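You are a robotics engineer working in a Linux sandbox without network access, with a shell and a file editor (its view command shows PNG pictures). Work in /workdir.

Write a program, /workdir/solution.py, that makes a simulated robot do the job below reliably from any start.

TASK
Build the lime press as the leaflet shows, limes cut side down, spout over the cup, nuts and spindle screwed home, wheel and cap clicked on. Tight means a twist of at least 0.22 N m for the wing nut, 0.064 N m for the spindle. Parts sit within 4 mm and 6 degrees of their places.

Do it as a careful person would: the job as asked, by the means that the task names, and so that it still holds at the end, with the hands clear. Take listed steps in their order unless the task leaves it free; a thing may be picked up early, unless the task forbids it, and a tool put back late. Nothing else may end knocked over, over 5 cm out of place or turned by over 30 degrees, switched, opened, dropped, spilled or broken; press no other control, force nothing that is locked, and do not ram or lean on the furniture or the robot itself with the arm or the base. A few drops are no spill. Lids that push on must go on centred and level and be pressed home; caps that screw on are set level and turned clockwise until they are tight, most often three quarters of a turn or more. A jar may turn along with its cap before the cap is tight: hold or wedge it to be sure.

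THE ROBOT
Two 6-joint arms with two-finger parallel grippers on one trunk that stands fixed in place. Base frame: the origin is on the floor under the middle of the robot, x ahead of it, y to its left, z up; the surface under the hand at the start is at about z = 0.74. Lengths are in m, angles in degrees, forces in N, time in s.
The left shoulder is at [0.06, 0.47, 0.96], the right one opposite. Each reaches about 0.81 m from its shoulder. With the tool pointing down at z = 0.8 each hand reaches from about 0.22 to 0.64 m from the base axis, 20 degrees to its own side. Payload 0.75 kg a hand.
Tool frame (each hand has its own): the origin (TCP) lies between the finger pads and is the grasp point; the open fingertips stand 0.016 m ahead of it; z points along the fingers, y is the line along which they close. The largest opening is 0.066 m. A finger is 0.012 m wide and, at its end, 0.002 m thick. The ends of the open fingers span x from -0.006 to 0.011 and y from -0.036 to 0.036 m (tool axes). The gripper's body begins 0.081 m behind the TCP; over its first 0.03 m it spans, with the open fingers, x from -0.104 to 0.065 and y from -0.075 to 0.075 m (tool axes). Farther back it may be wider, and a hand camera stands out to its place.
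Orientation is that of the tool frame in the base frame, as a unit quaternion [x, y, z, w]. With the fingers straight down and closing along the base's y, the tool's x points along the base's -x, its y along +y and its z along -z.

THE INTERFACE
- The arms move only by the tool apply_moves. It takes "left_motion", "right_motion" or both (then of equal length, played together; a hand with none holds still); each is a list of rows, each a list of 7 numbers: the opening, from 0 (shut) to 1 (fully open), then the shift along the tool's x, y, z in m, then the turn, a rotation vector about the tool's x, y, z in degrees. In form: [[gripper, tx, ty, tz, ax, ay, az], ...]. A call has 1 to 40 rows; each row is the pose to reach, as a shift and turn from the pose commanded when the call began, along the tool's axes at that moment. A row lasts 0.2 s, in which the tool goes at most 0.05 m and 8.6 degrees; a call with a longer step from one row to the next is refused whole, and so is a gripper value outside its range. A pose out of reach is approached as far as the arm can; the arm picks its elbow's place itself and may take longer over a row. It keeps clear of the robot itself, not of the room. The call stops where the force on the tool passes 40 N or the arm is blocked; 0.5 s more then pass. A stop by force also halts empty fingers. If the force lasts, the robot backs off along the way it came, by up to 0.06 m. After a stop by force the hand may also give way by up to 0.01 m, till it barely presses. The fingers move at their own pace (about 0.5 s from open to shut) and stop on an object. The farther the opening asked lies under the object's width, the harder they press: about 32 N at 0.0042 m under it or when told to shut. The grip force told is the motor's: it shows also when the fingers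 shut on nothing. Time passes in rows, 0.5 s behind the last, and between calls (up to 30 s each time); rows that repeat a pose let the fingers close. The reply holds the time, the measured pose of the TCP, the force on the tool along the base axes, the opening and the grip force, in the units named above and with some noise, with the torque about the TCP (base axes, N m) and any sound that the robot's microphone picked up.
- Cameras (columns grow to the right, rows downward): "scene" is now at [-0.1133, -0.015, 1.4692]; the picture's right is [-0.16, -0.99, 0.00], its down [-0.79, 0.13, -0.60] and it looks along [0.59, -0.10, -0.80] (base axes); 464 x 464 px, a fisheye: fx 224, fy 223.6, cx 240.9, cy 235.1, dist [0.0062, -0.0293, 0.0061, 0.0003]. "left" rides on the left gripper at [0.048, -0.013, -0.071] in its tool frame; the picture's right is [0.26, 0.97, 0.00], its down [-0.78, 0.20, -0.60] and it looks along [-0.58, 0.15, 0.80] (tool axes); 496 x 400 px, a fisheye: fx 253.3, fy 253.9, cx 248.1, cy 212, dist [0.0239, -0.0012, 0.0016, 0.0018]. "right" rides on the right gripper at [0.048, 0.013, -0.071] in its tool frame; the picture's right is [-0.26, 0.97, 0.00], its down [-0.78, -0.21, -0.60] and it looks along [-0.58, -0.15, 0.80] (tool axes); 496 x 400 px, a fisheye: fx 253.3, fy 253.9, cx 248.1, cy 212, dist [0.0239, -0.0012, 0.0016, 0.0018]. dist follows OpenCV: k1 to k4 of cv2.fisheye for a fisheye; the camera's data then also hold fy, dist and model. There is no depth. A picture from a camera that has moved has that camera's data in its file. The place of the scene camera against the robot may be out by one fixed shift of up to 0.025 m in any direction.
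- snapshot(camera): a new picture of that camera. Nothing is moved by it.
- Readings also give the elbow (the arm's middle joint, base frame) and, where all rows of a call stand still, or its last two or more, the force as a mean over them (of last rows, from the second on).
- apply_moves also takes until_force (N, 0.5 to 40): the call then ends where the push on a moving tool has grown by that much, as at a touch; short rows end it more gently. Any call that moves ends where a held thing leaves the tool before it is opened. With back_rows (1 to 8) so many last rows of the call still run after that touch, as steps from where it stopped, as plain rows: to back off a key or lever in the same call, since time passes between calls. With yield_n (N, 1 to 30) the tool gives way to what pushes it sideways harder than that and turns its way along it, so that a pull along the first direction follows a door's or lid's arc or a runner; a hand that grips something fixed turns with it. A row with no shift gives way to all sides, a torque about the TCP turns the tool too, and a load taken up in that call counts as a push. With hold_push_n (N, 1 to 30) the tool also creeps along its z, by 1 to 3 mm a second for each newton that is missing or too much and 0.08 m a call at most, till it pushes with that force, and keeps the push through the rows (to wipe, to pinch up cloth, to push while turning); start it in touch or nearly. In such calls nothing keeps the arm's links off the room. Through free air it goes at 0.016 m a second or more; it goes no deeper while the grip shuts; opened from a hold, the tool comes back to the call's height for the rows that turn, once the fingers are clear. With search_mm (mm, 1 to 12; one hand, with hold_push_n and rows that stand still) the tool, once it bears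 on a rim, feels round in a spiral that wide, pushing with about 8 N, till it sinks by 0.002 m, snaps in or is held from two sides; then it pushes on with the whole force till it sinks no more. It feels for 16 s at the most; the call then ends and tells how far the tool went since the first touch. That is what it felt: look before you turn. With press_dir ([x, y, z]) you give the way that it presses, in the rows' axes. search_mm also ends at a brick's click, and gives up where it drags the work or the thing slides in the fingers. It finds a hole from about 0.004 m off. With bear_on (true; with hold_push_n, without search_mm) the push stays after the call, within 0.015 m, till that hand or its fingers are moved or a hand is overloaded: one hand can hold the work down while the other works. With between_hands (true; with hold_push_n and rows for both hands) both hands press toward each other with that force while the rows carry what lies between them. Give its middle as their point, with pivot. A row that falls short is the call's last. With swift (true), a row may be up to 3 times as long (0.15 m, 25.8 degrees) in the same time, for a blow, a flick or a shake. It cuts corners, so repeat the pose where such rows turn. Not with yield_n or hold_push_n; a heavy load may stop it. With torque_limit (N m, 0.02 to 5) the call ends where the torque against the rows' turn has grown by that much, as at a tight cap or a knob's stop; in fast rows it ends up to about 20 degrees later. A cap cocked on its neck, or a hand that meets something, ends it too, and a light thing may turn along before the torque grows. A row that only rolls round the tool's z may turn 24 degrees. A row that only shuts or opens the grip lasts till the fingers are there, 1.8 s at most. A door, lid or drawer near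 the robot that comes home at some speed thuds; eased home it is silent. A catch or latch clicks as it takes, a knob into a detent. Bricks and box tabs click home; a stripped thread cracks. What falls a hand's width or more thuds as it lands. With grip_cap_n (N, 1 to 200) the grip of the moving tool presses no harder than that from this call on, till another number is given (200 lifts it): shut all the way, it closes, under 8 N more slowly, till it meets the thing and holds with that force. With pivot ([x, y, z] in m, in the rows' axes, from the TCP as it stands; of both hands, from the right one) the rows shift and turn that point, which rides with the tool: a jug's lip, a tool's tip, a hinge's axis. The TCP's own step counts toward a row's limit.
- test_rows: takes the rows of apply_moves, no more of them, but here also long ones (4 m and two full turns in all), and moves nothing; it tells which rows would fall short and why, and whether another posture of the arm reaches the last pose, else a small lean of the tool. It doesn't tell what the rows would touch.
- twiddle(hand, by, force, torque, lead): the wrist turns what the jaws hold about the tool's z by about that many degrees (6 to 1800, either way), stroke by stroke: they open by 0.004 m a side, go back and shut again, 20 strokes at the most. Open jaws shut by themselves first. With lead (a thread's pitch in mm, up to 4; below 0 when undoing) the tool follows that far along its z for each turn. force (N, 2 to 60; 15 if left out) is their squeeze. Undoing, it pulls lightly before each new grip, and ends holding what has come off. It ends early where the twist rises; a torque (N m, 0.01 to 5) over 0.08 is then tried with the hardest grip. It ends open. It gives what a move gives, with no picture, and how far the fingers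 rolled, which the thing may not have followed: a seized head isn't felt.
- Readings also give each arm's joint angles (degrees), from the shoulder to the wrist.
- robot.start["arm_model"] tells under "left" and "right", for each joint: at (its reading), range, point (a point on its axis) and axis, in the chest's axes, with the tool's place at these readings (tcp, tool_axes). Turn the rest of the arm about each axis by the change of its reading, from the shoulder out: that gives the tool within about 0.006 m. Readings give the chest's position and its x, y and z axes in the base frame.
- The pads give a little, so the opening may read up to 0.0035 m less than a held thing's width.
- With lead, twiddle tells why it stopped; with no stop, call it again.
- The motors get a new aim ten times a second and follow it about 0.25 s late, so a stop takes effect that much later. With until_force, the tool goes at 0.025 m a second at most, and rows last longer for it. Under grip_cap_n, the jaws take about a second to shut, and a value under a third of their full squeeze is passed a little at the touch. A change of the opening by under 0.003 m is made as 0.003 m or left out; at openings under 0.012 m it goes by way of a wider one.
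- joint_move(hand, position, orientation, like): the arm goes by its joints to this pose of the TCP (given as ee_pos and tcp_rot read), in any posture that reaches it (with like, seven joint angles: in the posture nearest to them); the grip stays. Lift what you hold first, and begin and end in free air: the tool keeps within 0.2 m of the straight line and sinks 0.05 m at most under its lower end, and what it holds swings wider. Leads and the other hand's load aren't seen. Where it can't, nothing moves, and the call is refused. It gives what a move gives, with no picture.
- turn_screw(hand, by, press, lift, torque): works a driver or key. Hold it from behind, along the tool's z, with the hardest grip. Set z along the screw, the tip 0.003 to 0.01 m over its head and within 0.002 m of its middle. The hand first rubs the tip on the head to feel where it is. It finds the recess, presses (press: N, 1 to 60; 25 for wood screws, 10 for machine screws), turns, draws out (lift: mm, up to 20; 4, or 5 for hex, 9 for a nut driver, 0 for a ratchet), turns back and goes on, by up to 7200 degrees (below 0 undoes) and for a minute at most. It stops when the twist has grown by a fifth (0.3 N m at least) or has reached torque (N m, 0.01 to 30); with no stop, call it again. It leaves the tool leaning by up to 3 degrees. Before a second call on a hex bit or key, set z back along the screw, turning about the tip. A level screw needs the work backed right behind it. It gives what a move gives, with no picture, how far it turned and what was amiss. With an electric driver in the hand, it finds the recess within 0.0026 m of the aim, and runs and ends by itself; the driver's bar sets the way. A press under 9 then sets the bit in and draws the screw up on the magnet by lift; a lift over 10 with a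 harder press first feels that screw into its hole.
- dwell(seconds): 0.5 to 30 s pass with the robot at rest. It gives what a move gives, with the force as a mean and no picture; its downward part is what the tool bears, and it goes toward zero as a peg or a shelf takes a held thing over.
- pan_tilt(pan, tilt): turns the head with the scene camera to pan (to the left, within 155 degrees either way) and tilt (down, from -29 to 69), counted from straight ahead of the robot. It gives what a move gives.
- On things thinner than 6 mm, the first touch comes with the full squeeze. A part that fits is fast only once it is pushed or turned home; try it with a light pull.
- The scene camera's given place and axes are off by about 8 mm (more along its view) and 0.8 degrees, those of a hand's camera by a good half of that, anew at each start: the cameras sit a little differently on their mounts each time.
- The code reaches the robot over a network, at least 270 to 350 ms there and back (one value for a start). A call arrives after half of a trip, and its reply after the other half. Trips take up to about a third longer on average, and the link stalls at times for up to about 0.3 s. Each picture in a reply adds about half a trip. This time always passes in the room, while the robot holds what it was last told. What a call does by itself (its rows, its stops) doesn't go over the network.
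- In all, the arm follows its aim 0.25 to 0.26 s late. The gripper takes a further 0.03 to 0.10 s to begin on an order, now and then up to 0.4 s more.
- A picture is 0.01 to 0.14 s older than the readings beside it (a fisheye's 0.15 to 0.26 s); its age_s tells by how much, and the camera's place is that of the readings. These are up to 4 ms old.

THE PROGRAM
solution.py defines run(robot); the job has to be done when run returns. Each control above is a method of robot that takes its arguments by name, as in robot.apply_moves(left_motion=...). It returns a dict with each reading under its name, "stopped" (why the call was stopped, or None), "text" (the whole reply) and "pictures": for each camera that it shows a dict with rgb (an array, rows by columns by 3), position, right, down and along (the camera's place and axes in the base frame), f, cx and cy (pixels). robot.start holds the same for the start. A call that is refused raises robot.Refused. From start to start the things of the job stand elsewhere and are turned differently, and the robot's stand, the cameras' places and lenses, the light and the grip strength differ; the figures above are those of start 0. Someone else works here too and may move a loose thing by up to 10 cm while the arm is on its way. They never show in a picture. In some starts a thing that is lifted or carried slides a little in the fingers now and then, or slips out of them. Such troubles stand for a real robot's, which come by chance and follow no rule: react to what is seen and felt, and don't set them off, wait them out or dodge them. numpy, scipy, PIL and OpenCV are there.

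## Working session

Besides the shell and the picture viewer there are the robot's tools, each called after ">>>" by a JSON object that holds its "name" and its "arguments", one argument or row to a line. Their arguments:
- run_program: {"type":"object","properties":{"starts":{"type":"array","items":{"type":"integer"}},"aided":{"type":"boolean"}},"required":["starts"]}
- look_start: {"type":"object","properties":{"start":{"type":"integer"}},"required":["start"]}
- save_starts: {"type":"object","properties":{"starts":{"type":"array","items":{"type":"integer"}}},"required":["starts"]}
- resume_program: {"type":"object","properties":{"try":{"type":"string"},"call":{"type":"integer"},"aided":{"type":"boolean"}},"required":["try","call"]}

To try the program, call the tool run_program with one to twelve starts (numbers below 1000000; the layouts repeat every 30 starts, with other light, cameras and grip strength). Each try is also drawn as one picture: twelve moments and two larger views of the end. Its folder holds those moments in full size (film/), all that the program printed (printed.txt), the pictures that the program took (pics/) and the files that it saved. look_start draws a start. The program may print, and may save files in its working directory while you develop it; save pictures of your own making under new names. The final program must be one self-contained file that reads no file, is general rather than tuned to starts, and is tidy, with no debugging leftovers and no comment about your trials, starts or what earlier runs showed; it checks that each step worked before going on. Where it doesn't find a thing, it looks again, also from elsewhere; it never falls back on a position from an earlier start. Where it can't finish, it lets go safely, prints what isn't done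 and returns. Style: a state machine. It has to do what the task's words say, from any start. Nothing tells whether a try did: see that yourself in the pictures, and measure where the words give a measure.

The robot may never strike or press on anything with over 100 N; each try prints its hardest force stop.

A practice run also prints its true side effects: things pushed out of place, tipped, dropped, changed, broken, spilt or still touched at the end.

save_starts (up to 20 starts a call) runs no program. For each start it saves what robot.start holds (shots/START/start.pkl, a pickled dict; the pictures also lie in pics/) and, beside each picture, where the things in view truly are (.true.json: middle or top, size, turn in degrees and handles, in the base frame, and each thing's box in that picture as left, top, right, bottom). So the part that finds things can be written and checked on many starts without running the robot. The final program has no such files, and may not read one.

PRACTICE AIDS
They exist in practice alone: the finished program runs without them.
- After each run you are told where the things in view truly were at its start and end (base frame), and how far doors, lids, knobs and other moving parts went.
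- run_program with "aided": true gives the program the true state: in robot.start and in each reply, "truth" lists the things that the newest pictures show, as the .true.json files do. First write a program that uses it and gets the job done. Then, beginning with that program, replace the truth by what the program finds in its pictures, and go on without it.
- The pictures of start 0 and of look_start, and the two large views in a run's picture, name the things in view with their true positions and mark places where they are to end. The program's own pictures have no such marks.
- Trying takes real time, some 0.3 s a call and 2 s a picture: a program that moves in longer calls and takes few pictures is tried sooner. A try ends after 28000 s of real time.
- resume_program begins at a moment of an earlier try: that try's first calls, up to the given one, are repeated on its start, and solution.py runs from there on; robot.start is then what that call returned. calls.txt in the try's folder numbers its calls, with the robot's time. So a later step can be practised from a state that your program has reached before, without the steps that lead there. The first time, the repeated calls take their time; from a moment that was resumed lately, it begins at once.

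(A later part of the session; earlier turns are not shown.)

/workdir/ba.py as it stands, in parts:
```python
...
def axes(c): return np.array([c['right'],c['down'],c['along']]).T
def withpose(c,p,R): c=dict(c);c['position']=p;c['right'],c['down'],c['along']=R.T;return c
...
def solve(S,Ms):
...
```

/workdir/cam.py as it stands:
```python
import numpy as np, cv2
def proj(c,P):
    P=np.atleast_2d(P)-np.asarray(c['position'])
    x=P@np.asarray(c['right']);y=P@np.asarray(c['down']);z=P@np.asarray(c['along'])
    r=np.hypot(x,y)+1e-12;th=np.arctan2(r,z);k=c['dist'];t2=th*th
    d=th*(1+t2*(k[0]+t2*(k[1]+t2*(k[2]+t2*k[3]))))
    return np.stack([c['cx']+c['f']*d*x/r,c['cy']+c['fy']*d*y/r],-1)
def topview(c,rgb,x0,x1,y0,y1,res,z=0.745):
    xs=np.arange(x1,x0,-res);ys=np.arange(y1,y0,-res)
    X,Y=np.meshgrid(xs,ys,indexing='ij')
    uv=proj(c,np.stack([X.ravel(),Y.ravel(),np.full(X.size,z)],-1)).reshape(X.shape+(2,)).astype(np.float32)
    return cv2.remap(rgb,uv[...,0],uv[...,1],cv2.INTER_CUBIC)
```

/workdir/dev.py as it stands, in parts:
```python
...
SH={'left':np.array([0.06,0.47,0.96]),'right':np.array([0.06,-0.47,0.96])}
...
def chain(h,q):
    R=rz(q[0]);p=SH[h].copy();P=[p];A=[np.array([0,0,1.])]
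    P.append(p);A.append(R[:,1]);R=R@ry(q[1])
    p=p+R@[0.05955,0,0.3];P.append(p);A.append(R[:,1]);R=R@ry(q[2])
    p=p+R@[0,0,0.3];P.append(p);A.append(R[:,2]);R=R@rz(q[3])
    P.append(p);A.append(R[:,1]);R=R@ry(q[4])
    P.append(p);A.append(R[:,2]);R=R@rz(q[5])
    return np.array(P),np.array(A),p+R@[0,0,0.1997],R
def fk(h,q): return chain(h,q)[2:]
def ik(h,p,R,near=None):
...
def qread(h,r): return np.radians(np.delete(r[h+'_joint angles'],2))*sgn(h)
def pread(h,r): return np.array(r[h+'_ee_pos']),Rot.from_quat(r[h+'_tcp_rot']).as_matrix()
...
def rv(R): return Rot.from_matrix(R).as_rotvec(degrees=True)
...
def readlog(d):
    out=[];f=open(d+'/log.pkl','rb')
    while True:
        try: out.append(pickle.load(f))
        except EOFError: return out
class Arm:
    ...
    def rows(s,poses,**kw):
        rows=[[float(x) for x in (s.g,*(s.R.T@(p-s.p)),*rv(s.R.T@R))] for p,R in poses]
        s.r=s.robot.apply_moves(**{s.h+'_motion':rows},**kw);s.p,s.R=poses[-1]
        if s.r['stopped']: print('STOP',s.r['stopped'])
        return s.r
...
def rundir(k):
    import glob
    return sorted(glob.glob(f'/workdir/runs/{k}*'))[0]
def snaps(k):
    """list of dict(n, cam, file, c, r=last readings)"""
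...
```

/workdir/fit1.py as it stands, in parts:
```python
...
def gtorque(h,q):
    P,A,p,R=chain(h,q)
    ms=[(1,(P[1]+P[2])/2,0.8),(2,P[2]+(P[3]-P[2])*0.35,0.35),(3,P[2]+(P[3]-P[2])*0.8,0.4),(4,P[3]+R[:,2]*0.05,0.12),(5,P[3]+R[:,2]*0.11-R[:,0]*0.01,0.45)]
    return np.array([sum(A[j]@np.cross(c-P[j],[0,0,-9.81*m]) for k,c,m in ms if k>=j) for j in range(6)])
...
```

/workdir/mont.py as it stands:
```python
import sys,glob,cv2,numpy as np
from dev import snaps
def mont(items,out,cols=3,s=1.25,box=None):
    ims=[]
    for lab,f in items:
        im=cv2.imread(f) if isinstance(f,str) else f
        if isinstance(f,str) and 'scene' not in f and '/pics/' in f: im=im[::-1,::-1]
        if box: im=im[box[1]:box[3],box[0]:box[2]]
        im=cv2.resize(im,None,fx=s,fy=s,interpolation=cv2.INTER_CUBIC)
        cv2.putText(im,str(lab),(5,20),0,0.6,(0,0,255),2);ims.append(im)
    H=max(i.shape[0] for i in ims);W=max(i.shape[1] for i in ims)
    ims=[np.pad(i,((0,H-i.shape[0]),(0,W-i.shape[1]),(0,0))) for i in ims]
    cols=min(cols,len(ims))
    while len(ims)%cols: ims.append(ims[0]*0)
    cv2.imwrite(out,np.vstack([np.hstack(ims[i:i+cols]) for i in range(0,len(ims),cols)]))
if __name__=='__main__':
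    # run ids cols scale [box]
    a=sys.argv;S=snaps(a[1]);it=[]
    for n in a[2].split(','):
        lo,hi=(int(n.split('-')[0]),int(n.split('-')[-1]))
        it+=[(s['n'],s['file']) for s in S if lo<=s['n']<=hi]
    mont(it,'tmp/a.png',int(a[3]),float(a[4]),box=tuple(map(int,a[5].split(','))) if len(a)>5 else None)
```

View /workdir/tmp/a.png

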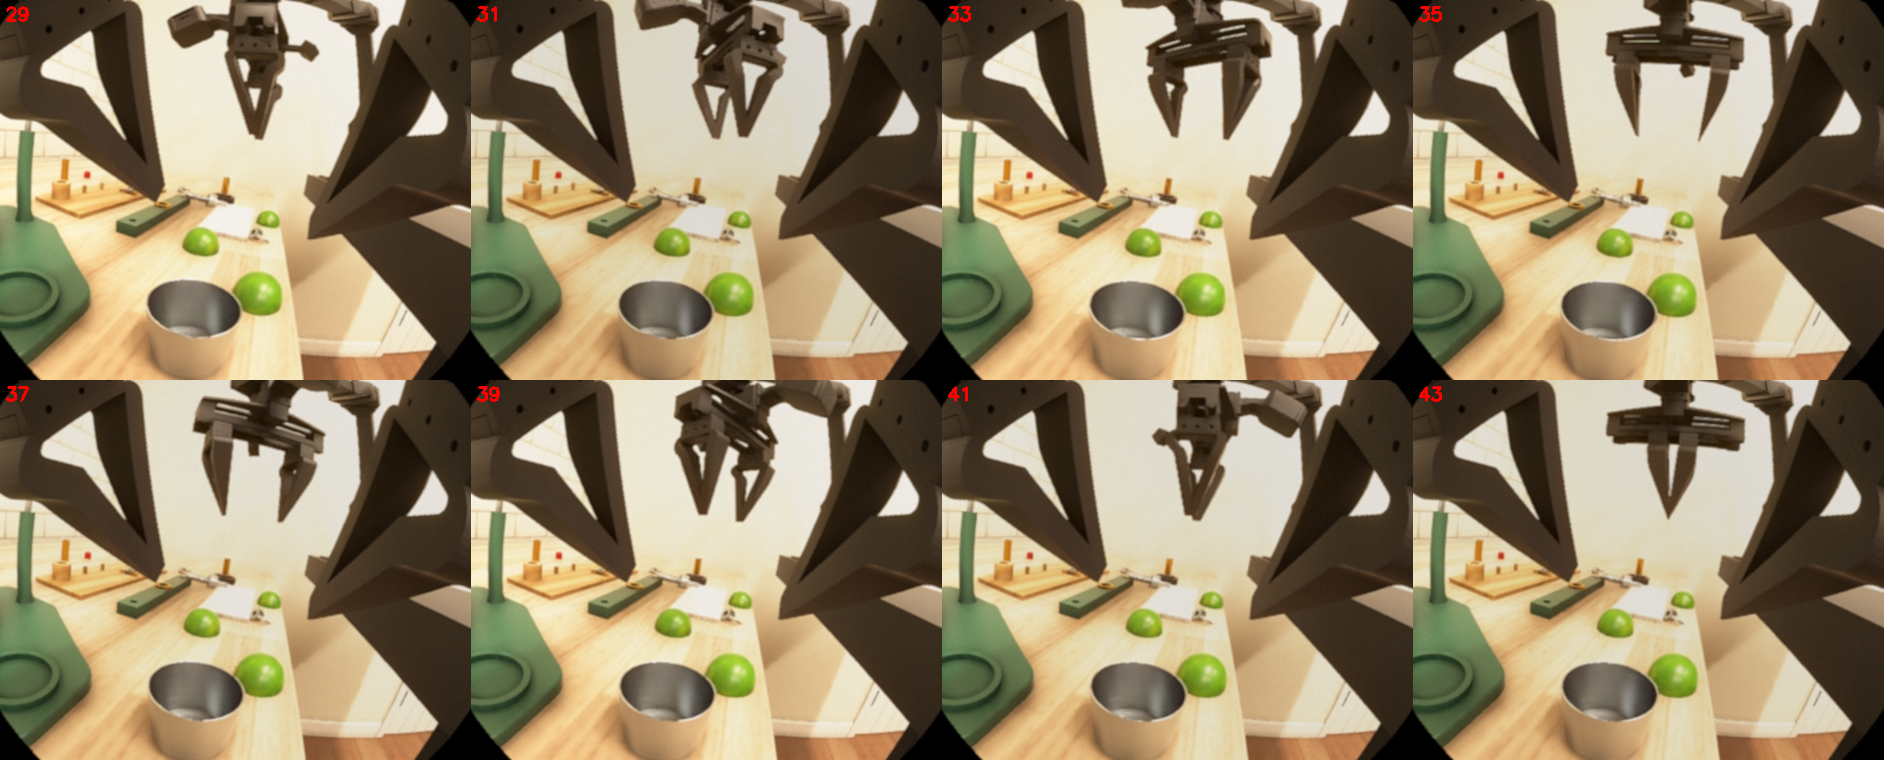

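```bash
cd /workdir; python3 mont.py 006 4,8,12,15,19,23 3 1.25
```

```text
(no output)
```

View /workdir/tmp/a.png

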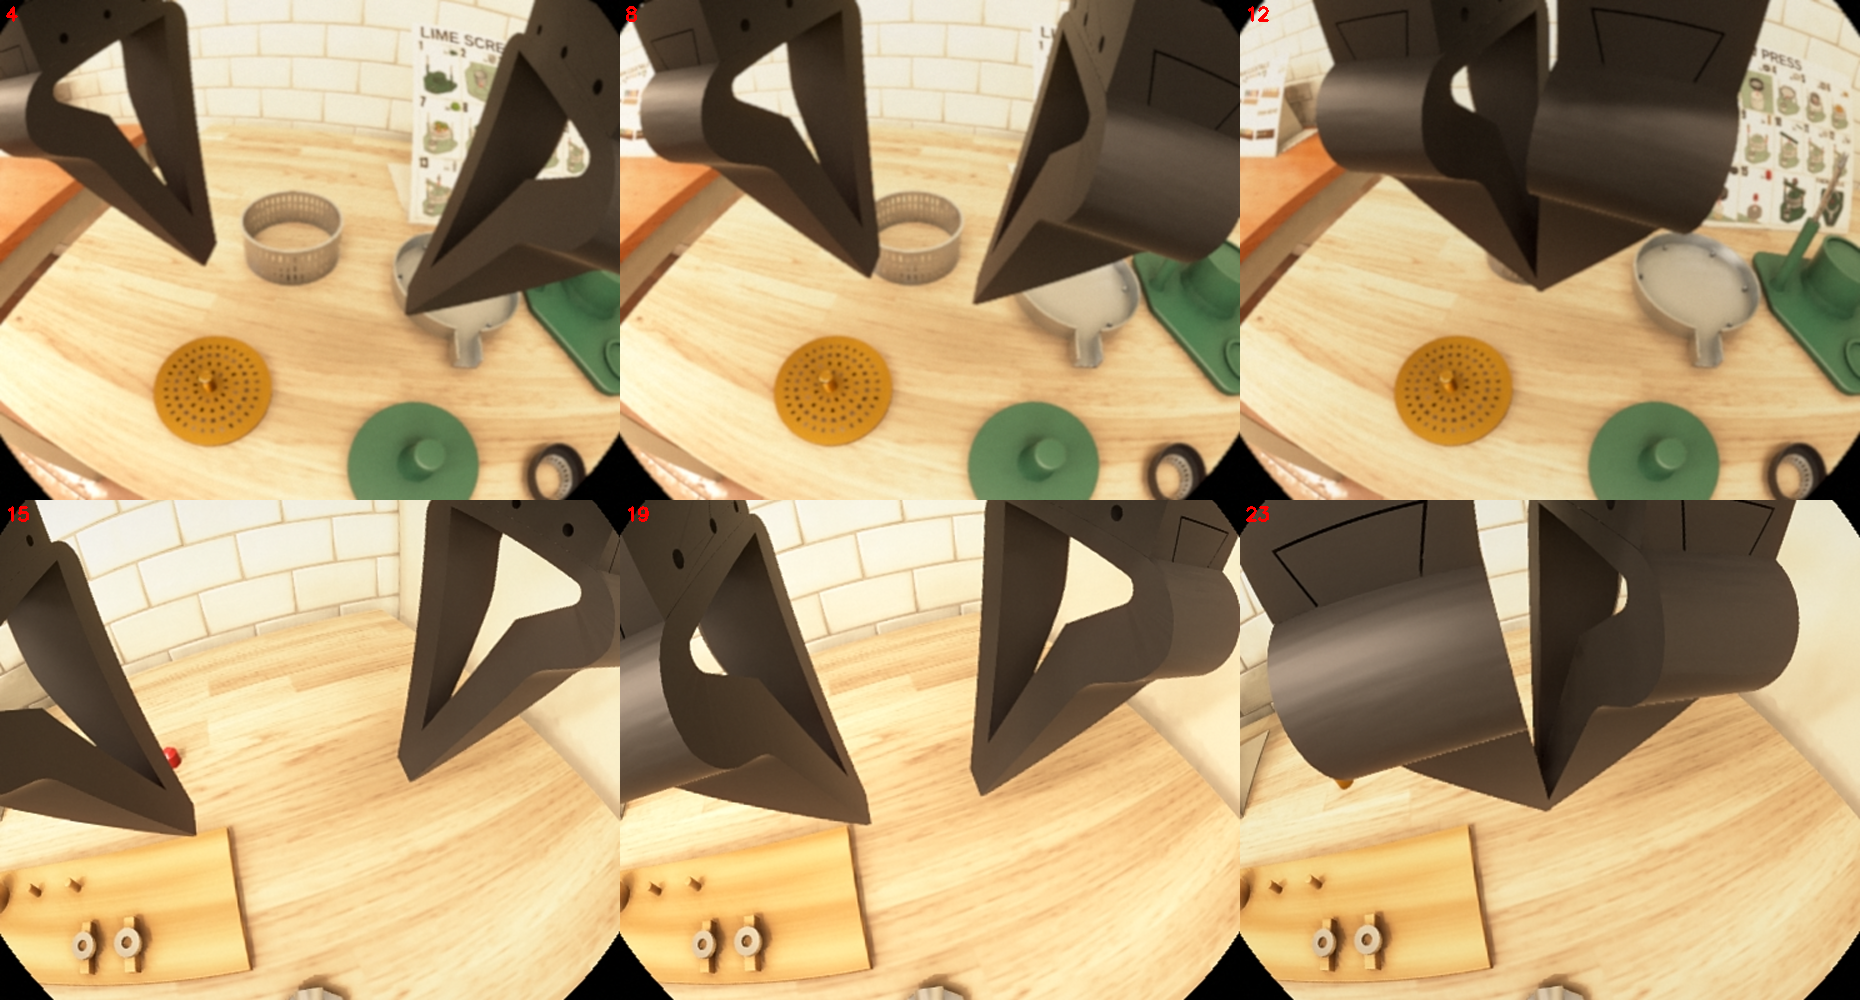

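```bash
cd /workdir; cat > fing.py <<'E'
from ba import *
from scipy.ndimage import map_coordinates
def nominal(h,c,r):
    p,R=pread(h,r);return R.T@(c['position']-p),Rot.from_matrix(R.T@axes(c)).as_matrix()
V=[]
for s in range(30):
    d=pickle.load(open(f'shots/{s}/start.pkl','rb'))
    for h in SH: c=d['pictures'][h];V.append(dict(h=h,c=c,g=c['rgb'].astype(np.float32).mean(2),w=d[h+'_opening'],k=2*s+(h=='right'),m=nominal(h,c,d),wt=1))
for s in snaps('006')[:10]:
    h=s['cam'];w=s['r'][h+'_opening']
    if w>0.01: V.append(dict(h=h,c=s['c'],g=cv2.imread(s['file']).astype(np.float32).mean(2),w=w,k=28+(h=='right'),m=V[28+(h=='right')]['m'],wt=3))
for h in SH:
    M=np.array([np.r_[v['m'][0],Rot.from_matrix(v['m'][1]).as_rotvec()] for v in V[:60] if v['h']==h]);print(h,M.mean(0),M.std(0)*1000)
# A front tip corner, B back tip corner, C on the back inner edge, D on the front outer edge ; mm, y from the inner face
m0=np.array([9,2,16, -4,0,16, -20,2,-50, 22,12,-25, 9,0,16.])
def pts(m,w,n=14):
    A,B,C,D,A2=m.reshape(5,3)/1000;out=[]
    for sy in (1,-1):
        f=lambda P:(P+[0,w/2,0])*[1,sy,1]
        for a,b,t0,t1,k in ((B,C,0.04,1,n),(A2,B,0.2,0.8,4),(A,D,0.06,1,n)):
            t=np.linspace(t0,t1,k)[:,None];out.append(np.hstack([f(a+(b-a)*t),np.tile((b-a)*[1,sy,1]/np.linalg.norm(b-a),(k,1)),np.full((k,1),sy)]))
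    return np.vstack(out)
def camof(v,x): return withpose(v['c'],v['m'][0]+x[:3]/1000,v['m'][1]@Rot.from_rotvec(x[3:],degrees=True).as_matrix())
def search(v,x,m,rng):
    c=camof(v,x);Q=pts(m,v['w']);uv=proj(c,Q[:,:3]);t=proj(c,Q[:,:3]+Q[:,3:6]*1e-4)-uv;t/=np.linalg.norm(t,axis=1)[:,None];n=np.stack([-t[:,1],t[:,0]],-1)
    cen=proj(c,np.array([[0.003,(v['w']/2+0.002)*s,0.002] for s in Q[:,6]]))
    n*=np.sign(((uv-cen)*n).sum(1))[:,None]
    s=np.arange(-rng,rng+.1,0.25);P=uv[:,None]+n[:,None]*s[None,:,None]
    g=map_coordinates(cv2.GaussianBlur(v['g'],(0,0),0.8),[P[...,1],P[...,0]],order=1,mode='nearest');d=np.gradient(g,axis=1)
    d=np.array([np.convolve(r,[1,2,3,4,3,2,1],'same')/16 for r in d])
    k=d.argmax(1);return uv+n*s[k][:,None],n,(d.max(1)>3)&(k>0)&(k<len(s)-1)
X=np.zeros((60,6));m=m0.copy()
for it,rng in enumerate([30,20,12,8,5,3,3,3]):
    E=[search(v,X[v['k']],m,rng) for v in V]
    def res(v,e,x,m): return ((proj(camof(v,x),pts(m,v['w'])[:,:3])-e[0])*e[1]).sum(1)*e[2]*v['wt']
    for _ in range(3):
        H=np.zeros((375,375));b=np.zeros(375);rs=[]
        for v,e in zip(V,E):
            x=X[v['k']];r=res(v,e,x,m);rs.append(r[e[2]]/v['wt'])
            J=np.array([(res(v,e,x+np.eye(6)[i]*1e-3,m)-r)/1e-3 for i in range(6)]+[(res(v,e,x,m+np.eye(15)[i]*1e-3)-r)/1e-3 for i in range(15)]).T
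            w=1/(1+(r/v['wt']/(rng/6))**2);idx=np.r_[6*v['k']+np.arange(6),360+np.arange(15)]
            H[np.ix_(idx,idx)]+=J.T@(J*w[:,None]);b[idx]+=J.T@(w*r)
        pr=np.r_[np.tile([1/2.5**2]*3+[1/0.3**2]*3,60),np.array([.1,.1,1e4,.1,.1,1e4,.001,.001,1e4,.001,.001,1e4,.1,.1,1e4])]
        d=np.linalg.solve(H+np.diag(pr),b+pr*np.r_[X.ravel(),m-m0]);X-=d[:360].reshape(60,6);m-=d[360:]
    print(it,np.median(np.abs(np.concatenate(rs))),m.round(2))
print(X[::2].mean(0),X[1::2].mean(0),X.std(0));print(X[28],X[29])
ims=[]
for v in [V[0],V[1],V[61],V[63],V[66],V[67]]:
    im=cv2.cvtColor(cv2.resize(v['g'],None,fx=2,fy=2).astype(np.uint8),cv2.COLOR_GRAY2BGR)
    for u in proj(camof(v,X[v['k']]),pts(m,v['w'])[:,:3]): cv2.circle(im,tuple(np.round(u*2+.5).astype(int)),2,(0,0,255),-1)
    ims.append(im[200:760,150:800])
cv2.imwrite('tmp/a.png',np.vstack([np.hstack(ims[:3]),np.hstack(ims[3:])]))
E
time python3 fing.py
```

```text
left [ 0.0481 -0.0128 -0.0706 -0.5434 -0.4181  1.2643] [0.3565 0.2791 0.2723 1.2728 1.2212 1.1965]
right [ 0.0478  0.0125 -0.0707 -0.4477 -0.5829  1.7596] [0.9768 1.1901 0.5115 1.3766 1.2048 0.9864]
0 0.4108782287742614 [  8.56   2.06  16.    -2.14   0.47  16.   -24.38   6.24 -50.    17.74  18.44 -25.     9.11  -0.2   16.  ]
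1 0.1841255259636887 [  8.3    2.32  16.    -1.37   0.02  16.   -25.51   6.79 -50.    16.6   20.05 -25.    10.82  -0.08  16.  ]
2 0.16306208230271005 [  8.36   2.21  16.    -1.36  -0.    16.   -25.43   6.75 -50.    16.62  19.93 -25.     9.37   0.04  16.  ]
3 0.14119673916967201 [  8.35   2.21  16.    -1.34  -0.01  16.   -25.31   6.71 -50.    16.62  19.86 -25.     9.13   0.05  16.  ]
4 0.08754624404718536 [  8.38   2.18  16.    -1.28  -0.03  16.   -25.23   6.67 -50.    16.64  19.94 -25.     8.83   0.03  16.  ]
5 0.059058501671212724 [  8.4    2.19  16.    -1.27  -0.04  16.   -25.2    6.66 -50.    16.66  19.94 -25.     8.81   0.01  16.  ]
6 0.04520398136474317 [  8.4    2.17  16.    -1.27  -0.04  16.   -25.2    6.65 -50.    16.65  19.98 -25.     8.99   0.01  16.  ]
7 0.04665819327338144 [  8.38   2.25  16.    -1.27  -0.05  16.   -25.21   6.66 -50.    16.67  19.92 -25.     9.06  -0.    16.  ]
[ 0.3808  0.1652 -0.755   0.0348  0.0952  0.0211] [-0.4238  0.1045  0.9525 -0.0398  0.0361  0.0476] [3.5335 2.7879 4.3929 0.11   0.1142 0.2319]
[ 1.5082 -1.8646 -1.2247  0.1019  0.3735  0.133 ] [-2.768  -4.06    1.6861 -0.0831  0.0709  0.5196]
real	0m15.425s
user	0m15.150s
sys	0m0.278s
```

View /workdir/tmp/a.png

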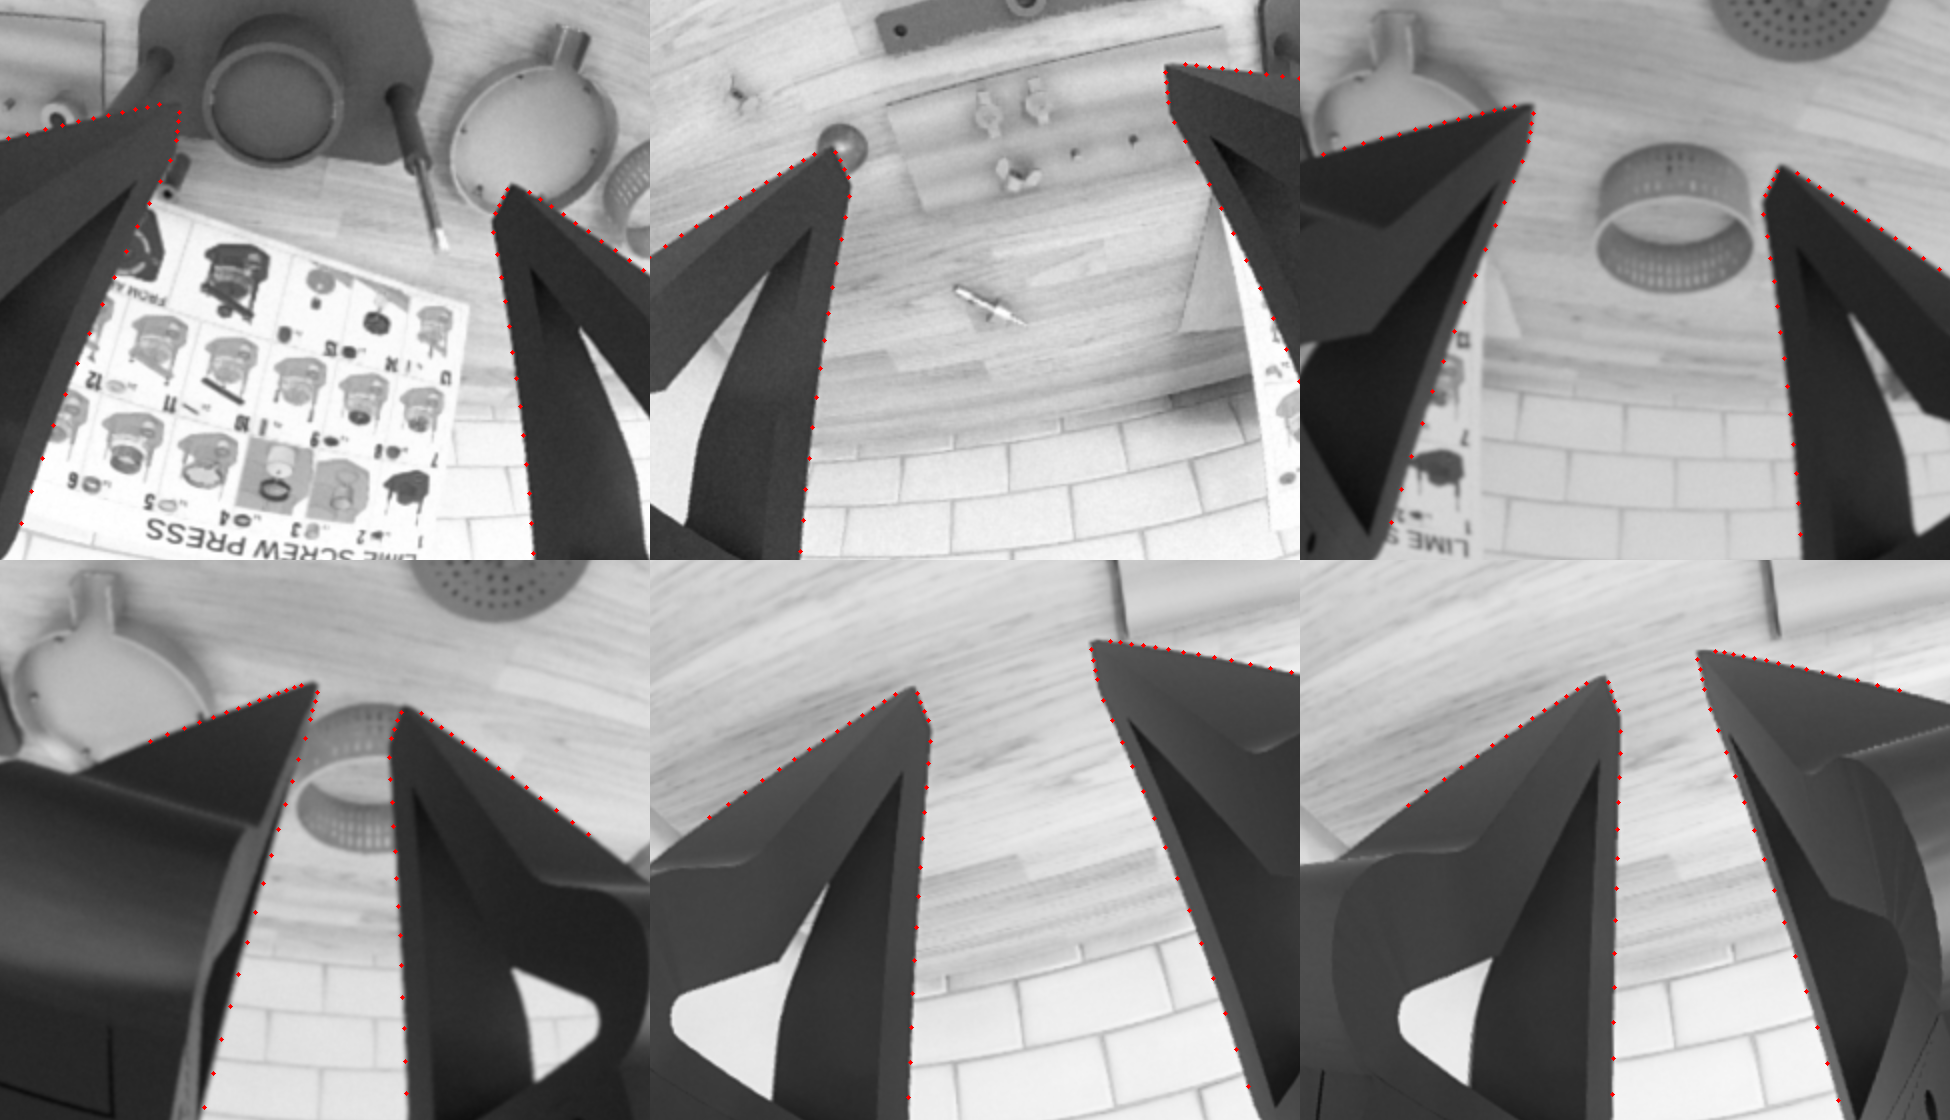

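```bash
cd /workdir
stat -c '%y %n' runs/005_start14/solution.py runs/005_start14/printed.txt runs/005_start14/film.png runs/006_start14/solution.py runs/006_start14/printed.txt runs/006_start14/film.png
python3 - <<'E'
import sys;sys.path.insert(0,'/workdir')
from dev import *
from scipy.optimize import least_squares
exec(open('fit1.py').read().split('for h in SH')[0].split('\n',3)[3])
# friction data from run 005
for h in SH:
    d=readlog(rundir('005'));p,R=pread(h,d[0][3]);qprev=None;rows=[]
    for n,name,kw,r in d:
        if name=='joint_move' and kw['hand']==h: p=np.array(kw['position']);R=Rot.from_quat(kw['orientation']).as_matrix();qprev=qread(h,r)
        if name=='apply_moves' and h+'_motion' in kw:
            m=kw[h+'_motion'][-1];p,R=p+R@m[1:4],R@Rot.from_rotvec(m[4:],degrees=True).as_matrix()
            q=qread(h,r);qc=ik(h,p,R,q)
            if qc is not None: rows.append(np.r_[np.degrees(q-qc),np.degrees(q-qprev),gtorque(h,q)])
            qprev=q
    A=np.array(rows)
    for j in range(6):
        for sg in (1,-1):
            k=A[:,6+j]*sg>2
            if k.sum()>3:
                X=np.c_[np.ones(k.sum()),A[k,12+j]] if j in(1,2,4) else np.ones((k.sum(),1));c=np.linalg.lstsq(X,A[k,j],rcond=None)[0]
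                print(h,j,sg,k.sum(),c,'res',np.median(np.abs(A[k,j]-X@c)).round(3))
E
```

```text
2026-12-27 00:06:22.368595474 +0000 runs/005_start14/solution.py
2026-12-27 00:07:48.185899493 +0000 runs/005_start14/printed.txt
1970-01-01 00:00:00.000000000 +0000 runs/005_start14/film.png
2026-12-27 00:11:43.157661792 +0000 runs/006_start14/solution.py
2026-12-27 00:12:37.811441025 +0000 runs/006_start14/printed.txt
1970-01-01 00:00:00.000000000 +0000 runs/006_start14/film.png
left 0 1 6 [0.0213] res 0.107
left 0 -1 7 [0.2562] res 0.114
left 1 1 17 [ 0.7352 -0.1355] res 0.21
left 1 -1 15 [0.6657 0.1396] res 0.142
left 2 1 20 [-2.7935  1.394 ] res 0.983
left 2 -1 17 [-2.0916  1.2664] res 0.346
left 3 1 11 [-0.3011] res 0.409
left 3 -1 11 [0.2303] res 0.159
left 4 1 17 [-0.4628  0.8441] res 0.203
left 4 -1 20 [-0.4189  1.0091] res 0.626
left 5 1 14 [0.0891] res 0.116
left 5 -1 12 [0.3101] res 0.394
right 0 1 11 [-0.0455] res 0.144
right 0 -1 13 [0.0514] res 0.202
right 1 1 34 [-0.2896  0.0892] res 0.138
right 1 -1 31 [0.8954 0.1232] res 0.157
right 2 1 32 [-0.3485  0.1214] res 0.233
right 2 -1 34 [-0.7256  0.6586] res 0.189
right 3 1 18 [-0.499] res 0.246
right 3 -1 20 [0.1752] res 0.237
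right 4 1 35 [-0.3968  0.2362] res 0.193
right 4 -1 31 [0.2444 0.5849] res 0.222
right 5 1 22 [-0.2803] res 0.167
right 5 -1 25 [0.2461] res 0.392
```

```bash
cd /workdir; python3 - <<'E'
import sys;sys.path.insert(0,'/workdir')
from dev import *
exec(open('fit1.py').read().split('for h in SH')[0].split('\n',3)[3])
for h in SH:
    d=readlog(rundir('006'));p,R=pread(h,d[0][3]);rows=[]
    for n,name,kw,r in d:
        if name=='joint_move' and kw['hand']==h: p=np.array(kw['position']);R=Rot.from_quat(kw['orientation']).as_matrix()
        if name=='apply_moves' and h+'_motion' in kw:
            m=kw[h+'_motion'][-1];p,R=p+R@m[1:4],R@Rot.from_rotvec(m[4:],degrees=True).as_matrix()
            q=qread(h,r);qc=ik(h,p,R,q);P,A,t,_=chain(h,q)
            tau=np.cross(A,t-P)@r[h+'_contact_force']+A@r[h+'_moment']
            if n>46: rows.append(np.r_[np.degrees(q-qc),tau,gtorque(h,q)])
    A=np.array(rows)
    for j in range(6):
        X=np.c_[np.ones(len(A)),A[:,j]];c=np.linalg.lstsq(X,A[:,6+j],rcond=None)[0]
        print(h,j,'tau=a+b*e',c,'res',(A[:,6+j]-X@c).std().round(3),'range',A[:,6+j].min().round(2),A[:,6+j].max().round(2),A[:,j].min().round(2),A[:,j].max().round(2),'g',A[:,12+j].mean().round(2))
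E
```

```text
left 0 tau=a+b*e [-0.0658  0.4836] res 0.209 range -0.49 0.37 -0.23 0.27 g 0.0
left 1 tau=a+b*e [-0.9772  1.4477] res 0.628 range -1.4 1.88 0.04 1.74 g 4.64
left 2 tau=a+b*e [-1.4299  3.7614] res 0.68 range -2.12 2.27 -0.14 0.86 g 2.65
left 3 tau=a+b*e [-0.008   0.2463] res 0.154 range -0.3 0.28 -0.3 0.3 g -0.01
left 4 tau=a+b*e [-0.4481  2.8256] res 0.523 range -1.01 1.39 -0.21 0.39 g 0.04
left 5 tau=a+b*e [0.006  0.0961] res 0.038 range -0.06 0.08 -0.13 0.47 g 0.0
right 0 tau=a+b*e [0.0276 0.4191] res 0.234 range -0.47 0.41 -0.25 0.25 g 0.0
right 1 tau=a+b*e [-1.6823  1.5723] res 0.501 range -1.27 1.97 0.12 1.92 g 5.43
right 2 tau=a+b*e [-1.215   1.6499] res 0.848 range -2.44 0.98 -0.33 0.77 g 2.84
right 3 tau=a+b*e [0.0218 0.4084] res 0.11 range -0.25 0.19 -0.5 0.3 g 0.01
right 4 tau=a+b*e [-0.6648  0.393 ] res 0.501 range -1.4 0.14 -0.19 0.41 g 0.03
right 5 tau=a+b*e [0.0175 0.1433] res 0.026 range -0.06 0.07 -0.35 0.15 g 0.0
```

```bash
cd /workdir; python3 - <<'E'
from ba import *
for k in ('006','005'):
  for s in snaps(k):
    h=s['cam'];p,R=pread(h,s['r']);q=qread(h,s['r']);pf,Rf=fk(h,q)
    if h=='right' or k=='006': print(k,s['n'],h,np.round(R.T@(s['c']['position']-p)*1000,1),np.round(Rf.T@(s['c']['position']-pf)*1000,1),np.round((pf-p)*1000,1),np.round(rv(Rf@R.T),2),s['r']['chest position'])
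E
```

```text
006 4 left [ 48.2 -12.9 -70.5] [ 48.3 -12.9 -70.2] [0.  0.1 0.2] [ 0.    0.07 -0.02] [0.0001, -0.0001, 0.96]
006 6 left [ 48.1 -13.  -70.5] [ 48.1 -12.9 -70.6] [-0.  -0.1 -0.2] [-0.    0.07 -0.02] [0.0001, -0.0001, 0.96]
006 8 left [ 48.1 -12.9 -70.5] [ 48.  -12.8 -70.6] [-0.2 -0.1 -0.4] [ 0.03  0.17 -0.02] [0.0001, -0.0001, 0.96]
006 10 left [ 48.  -12.9 -70.6] [ 48.2 -12.7 -70.2] [-0.  -0.2  0.3] [ 0.    0.07 -0.02] [0.0001, -0.0001, 0.96]
006 12 left [ 47.9 -12.9 -70.5] [ 48.3 -13.  -70.3] [0.2 0.2 0.3] [0.   0.07 0.08] [0.0001, -0.0001, 0.96]
006 15 right [ 46.2  12.2 -70.5] [ 46.5  12.3 -70.7] [ 0.4 -0.1 -0.1] [-0.05  0.02  0.03] [0.0001, -0.0001, 0.96]
006 17 right [ 46.2  12.3 -70.5] [ 46.2  12.4 -70.7] [-0.  -0.2 -0.3] [-0.03  0.11 -0.05] [0.0001, -0.0001, 0.96]
006 19 right [ 46.6  12.4 -70.4] [ 46.8  12.7 -70.3] [ 0.  -0.3  0. ] [-0.07  0.12  0.01] [0.0001, -0.0001, 0.96]
006 21 right [ 46.7  12.3 -70.3] [ 46.8  12.6 -70.1] [ 0.1 -0.3  0.2] [ 0.   -0.02  0.03] [0.0001, -0.0001, 0.96]
006 23 right [ 46.5  12.3 -70.4] [ 46.7  12.6 -70. ] [ 0.1 -0.4  0.4] [-0.02 -0.01 -0.1 ] [0.0001, -0.0001, 0.96]
006 29 left [ 48.2 -12.3 -70.3] [ 48.1 -12.6 -70.1] [ 0.3  0.2 -0. ] [ 0.01 -0.02  0.01] [0.0001, -0.0001, 0.96]
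006 31 left [ 48.2 -12.5 -70.2] [ 47.7 -12.5 -70.4] [-0.   0.2 -0.5] [ 0.01 -0.02  0.01] [0.0001, -0.0001, 0.96]
006 33 left [ 48.2 -12.5 -70.2] [ 47.9 -12.8 -70.2] [ 0.3  0.2 -0.2] [-0.01 -0.    0.01] [0.0001, -0.0001, 0.96]
006 35 left [ 48.1 -12.7 -70.4] [ 48.3 -12.9 -70.2] [0.4 0.  0.3] [-0.01 -0.07  0.11] [0.0001, -0.0001, 0.96]
006 37 left [ 48.  -12.4 -70.4] [ 47.5 -12.5 -70.4] [ 0.1  0.4 -0.6] [ 0.17  0.04 -0.  ] [0.0001, -0.0001, 0.96]
006 39 left [ 47.9 -12.5 -70.5] [ 48.  -12.8 -70.5] [ 0.3  0.  -0.1] [ 0.1  -0.03 -0.  ] [0.0001, -0.0001, 0.96]
006 41 left [ 48.  -12.8 -70.4] [ 47.9 -12.7 -70.3] [-0.1  0.2 -0.1] [ 0.1  -0.03 -0.  ] [0.0001, -0.0001, 0.96]
006 43 left [ 48.1 -12.9 -70.5] [ 47.9 -12.9 -70.6] [ 0.   0.1 -0.3] [ 0.1  -0.03 -0.  ] [0.0001, -0.0001, 0.96]
005 5 right [ 46.4  12.  -70.8] [ 46.5  12.1 -70.8] [-0. -0. -0.] [0.06 0.09 0.03] [0.0001, -0.0001, 0.96]
005 8 right [ 46.7  12.2 -70.7] [ 46.4  12.1 -70.6] [-0.2  0.2  0.2] [-0.02  0.01  0.14] [0.0001, -0.0001, 0.96]
005 11 right [ 46.9  11.3 -70.7] [ 46.7  11.5 -70.4] [-0.1 -0.3  0.3] [ 0.    0.11 -0.04] [0.0001, -0.0001, 0.96]
005 14 right [ 47.6  11.3 -70.9] [ 47.5  11.6 -70.4] [ 0.3 -0.2  0.7] [ 0.08 -0.09  0.02] [0.0001, -0.0001, 0.96]
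005 17 right [ 46.7  13.4 -71. ] [ 46.8  13.5 -70.7] [-0.  -0.1  0.2] [ 0.03 -0.   -0.01] [0.0001, -0.0001, 0.96]
005 21 right [ 46.7  12.4 -71.4] [ 46.5  11.9 -71.2] [0.  0.5 0.3] [ 0.   -0.05  0.16] [0.0001, -0.0001, 0.96]
005 24 right [ 48.7  11.3 -70.7] [ 48.9  11.3 -70.5] [-0.2  0.1  0.2] [-0.04 -0.02  0.11] [0.0001, -0.0001, 0.96]
005 27 right [ 47.1  11.2 -70.3] [ 46.8  11.1 -70.2] [-0.4  0.1 -0.2] [-0.03  0.1   0.09] [0.0001, -0.0001, 0.96]
005 31 right [ 46.5  12.1 -71. ] [ 46.5  12.4 -71.2] [-0.1 -0.3 -0.2] [-0.07 -0.02  0.08] [0.0001, -0.0001, 0.96]
005 35 right [ 47.2  11.5 -69.8] [ 47.   11.3 -70. ] [-0.3  0.1 -0.4] [-0.11  0.03  0.1 ] [0.0001, -0.0001, 0.96]
005 39 right [ 46.6  12.2 -71.3] [ 46.3  12.1 -71. ] [-0.3  0.2  0.3] [0.06 0.08 0.12] [0.0001, -0.0001, 0.96]
005 43 right [ 47.2  11.6 -70.3] [ 47.   11.9 -70.1] [-0.1 -0.4 -0.1] [-0.14  0.05  0.  ] [0.0001, -0.0001, 0.96]
005 47 right [ 46.3  12.3 -71.4] [ 46.3  12.1 -71.1] [-0.   0.2  0.2] [-0.01  0.1   0.03] [0.0001, -0.0001, 0.96]
005 51 right [ 46.8  11.5 -70.2] [ 47.5  11.8 -70.2] [0.7 0.1 0.3] [ 0.06  0.03 -0.01] [0.0001, -0.0001, 0.96]
005 55 right [ 46.3  12.3 -71. ] [ 46.6  12.1 -70.7] [0.3 0.2 0.2] [-0.02  0.    0.07] [0.0001, -0.0001, 0.96]
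005 59 right [ 46.9  11.7 -70.2] [ 46.9  12.1 -70.1] [ 0.3 -0.6  0.1] [-0.09 -0.07 -0.06] [0.0001, -0.0001, 0.96]
005 63 right [ 46.3  12.3 -71.2] [ 46.3  12.5 -70.9] [ 0.1 -0.1  0.3] [0.05 0.03 0.08] [0.0001, -0.0001, 0.96]
005 67 right [ 47.3  11.4 -70.1] [ 47.4  11.5 -70. ] [0.1 0.1 0.1] [-0.01  0.01  0.1 ] [0.0001, -0.0001, 0.96]
005 71 right [ 46.8  12.2 -71.1] [ 46.5  11.9 -71.2] [-0.4  0.2 -0. ] [-0.09  0.08  0.12] [0.0001, -0.0001, 0.96]
005 75 right [ 47.3  11.7 -70.1] [ 47.7  11.7 -70. ] [0.3 0.1 0.3] [-0.14 -0.09  0.03] [0.0001, -0.0001, 0.96]
005 79 right [ 46.6  12.3 -71. ] [ 46.4  12.2 -70.8] [-0.   0.2  0.3] [ 0.05 -0.05  0.07] [0.0001, -0.0001, 0.96]
005 83 right [ 46.9  11.5 -70. ] [ 46.8  11.6 -69.9] [-0.1 -0.2 -0.1] [-0.06  0.06  0.  ] [0.0001, -0.0001, 0.96]
005 87 right [ 47.3  11.6 -70.1] [ 47.5  11.7 -70. ] [ 0.2 -0.1  0.1] [-0.02  0.03 -0.02] [0.0001, -0.0001, 0.96]
005 91 right [ 47.7  11.4 -69.7] [ 47.4  11.6 -69.9] [-0.1 -0.3 -0.4] [-0.06  0.06  0.  ] [0.0001, -0.0001, 0.96]
005 95 right [ 47.4  12.1 -69.9] [ 47.3  11.4 -70. ] [-0.4  0.5 -0.1] [-0.04  0.02 -0.02] [0.0001, -0.0001, 0.96]
005 99 right [ 46.8  12.2 -70. ] [ 46.6  13.  -70.1] [-0.3 -0.8 -0.3] [-0.08  0.13  0.03] [0.0001, -0.0001, 0.96]
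005 103 right [ 46.5  12.3 -70.7] [ 46.8  12.3 -70.8] [ 0.2  0.  -0.1] [0.01 0.05 0.01] [0.0001, -0.0001, 0.96]
```

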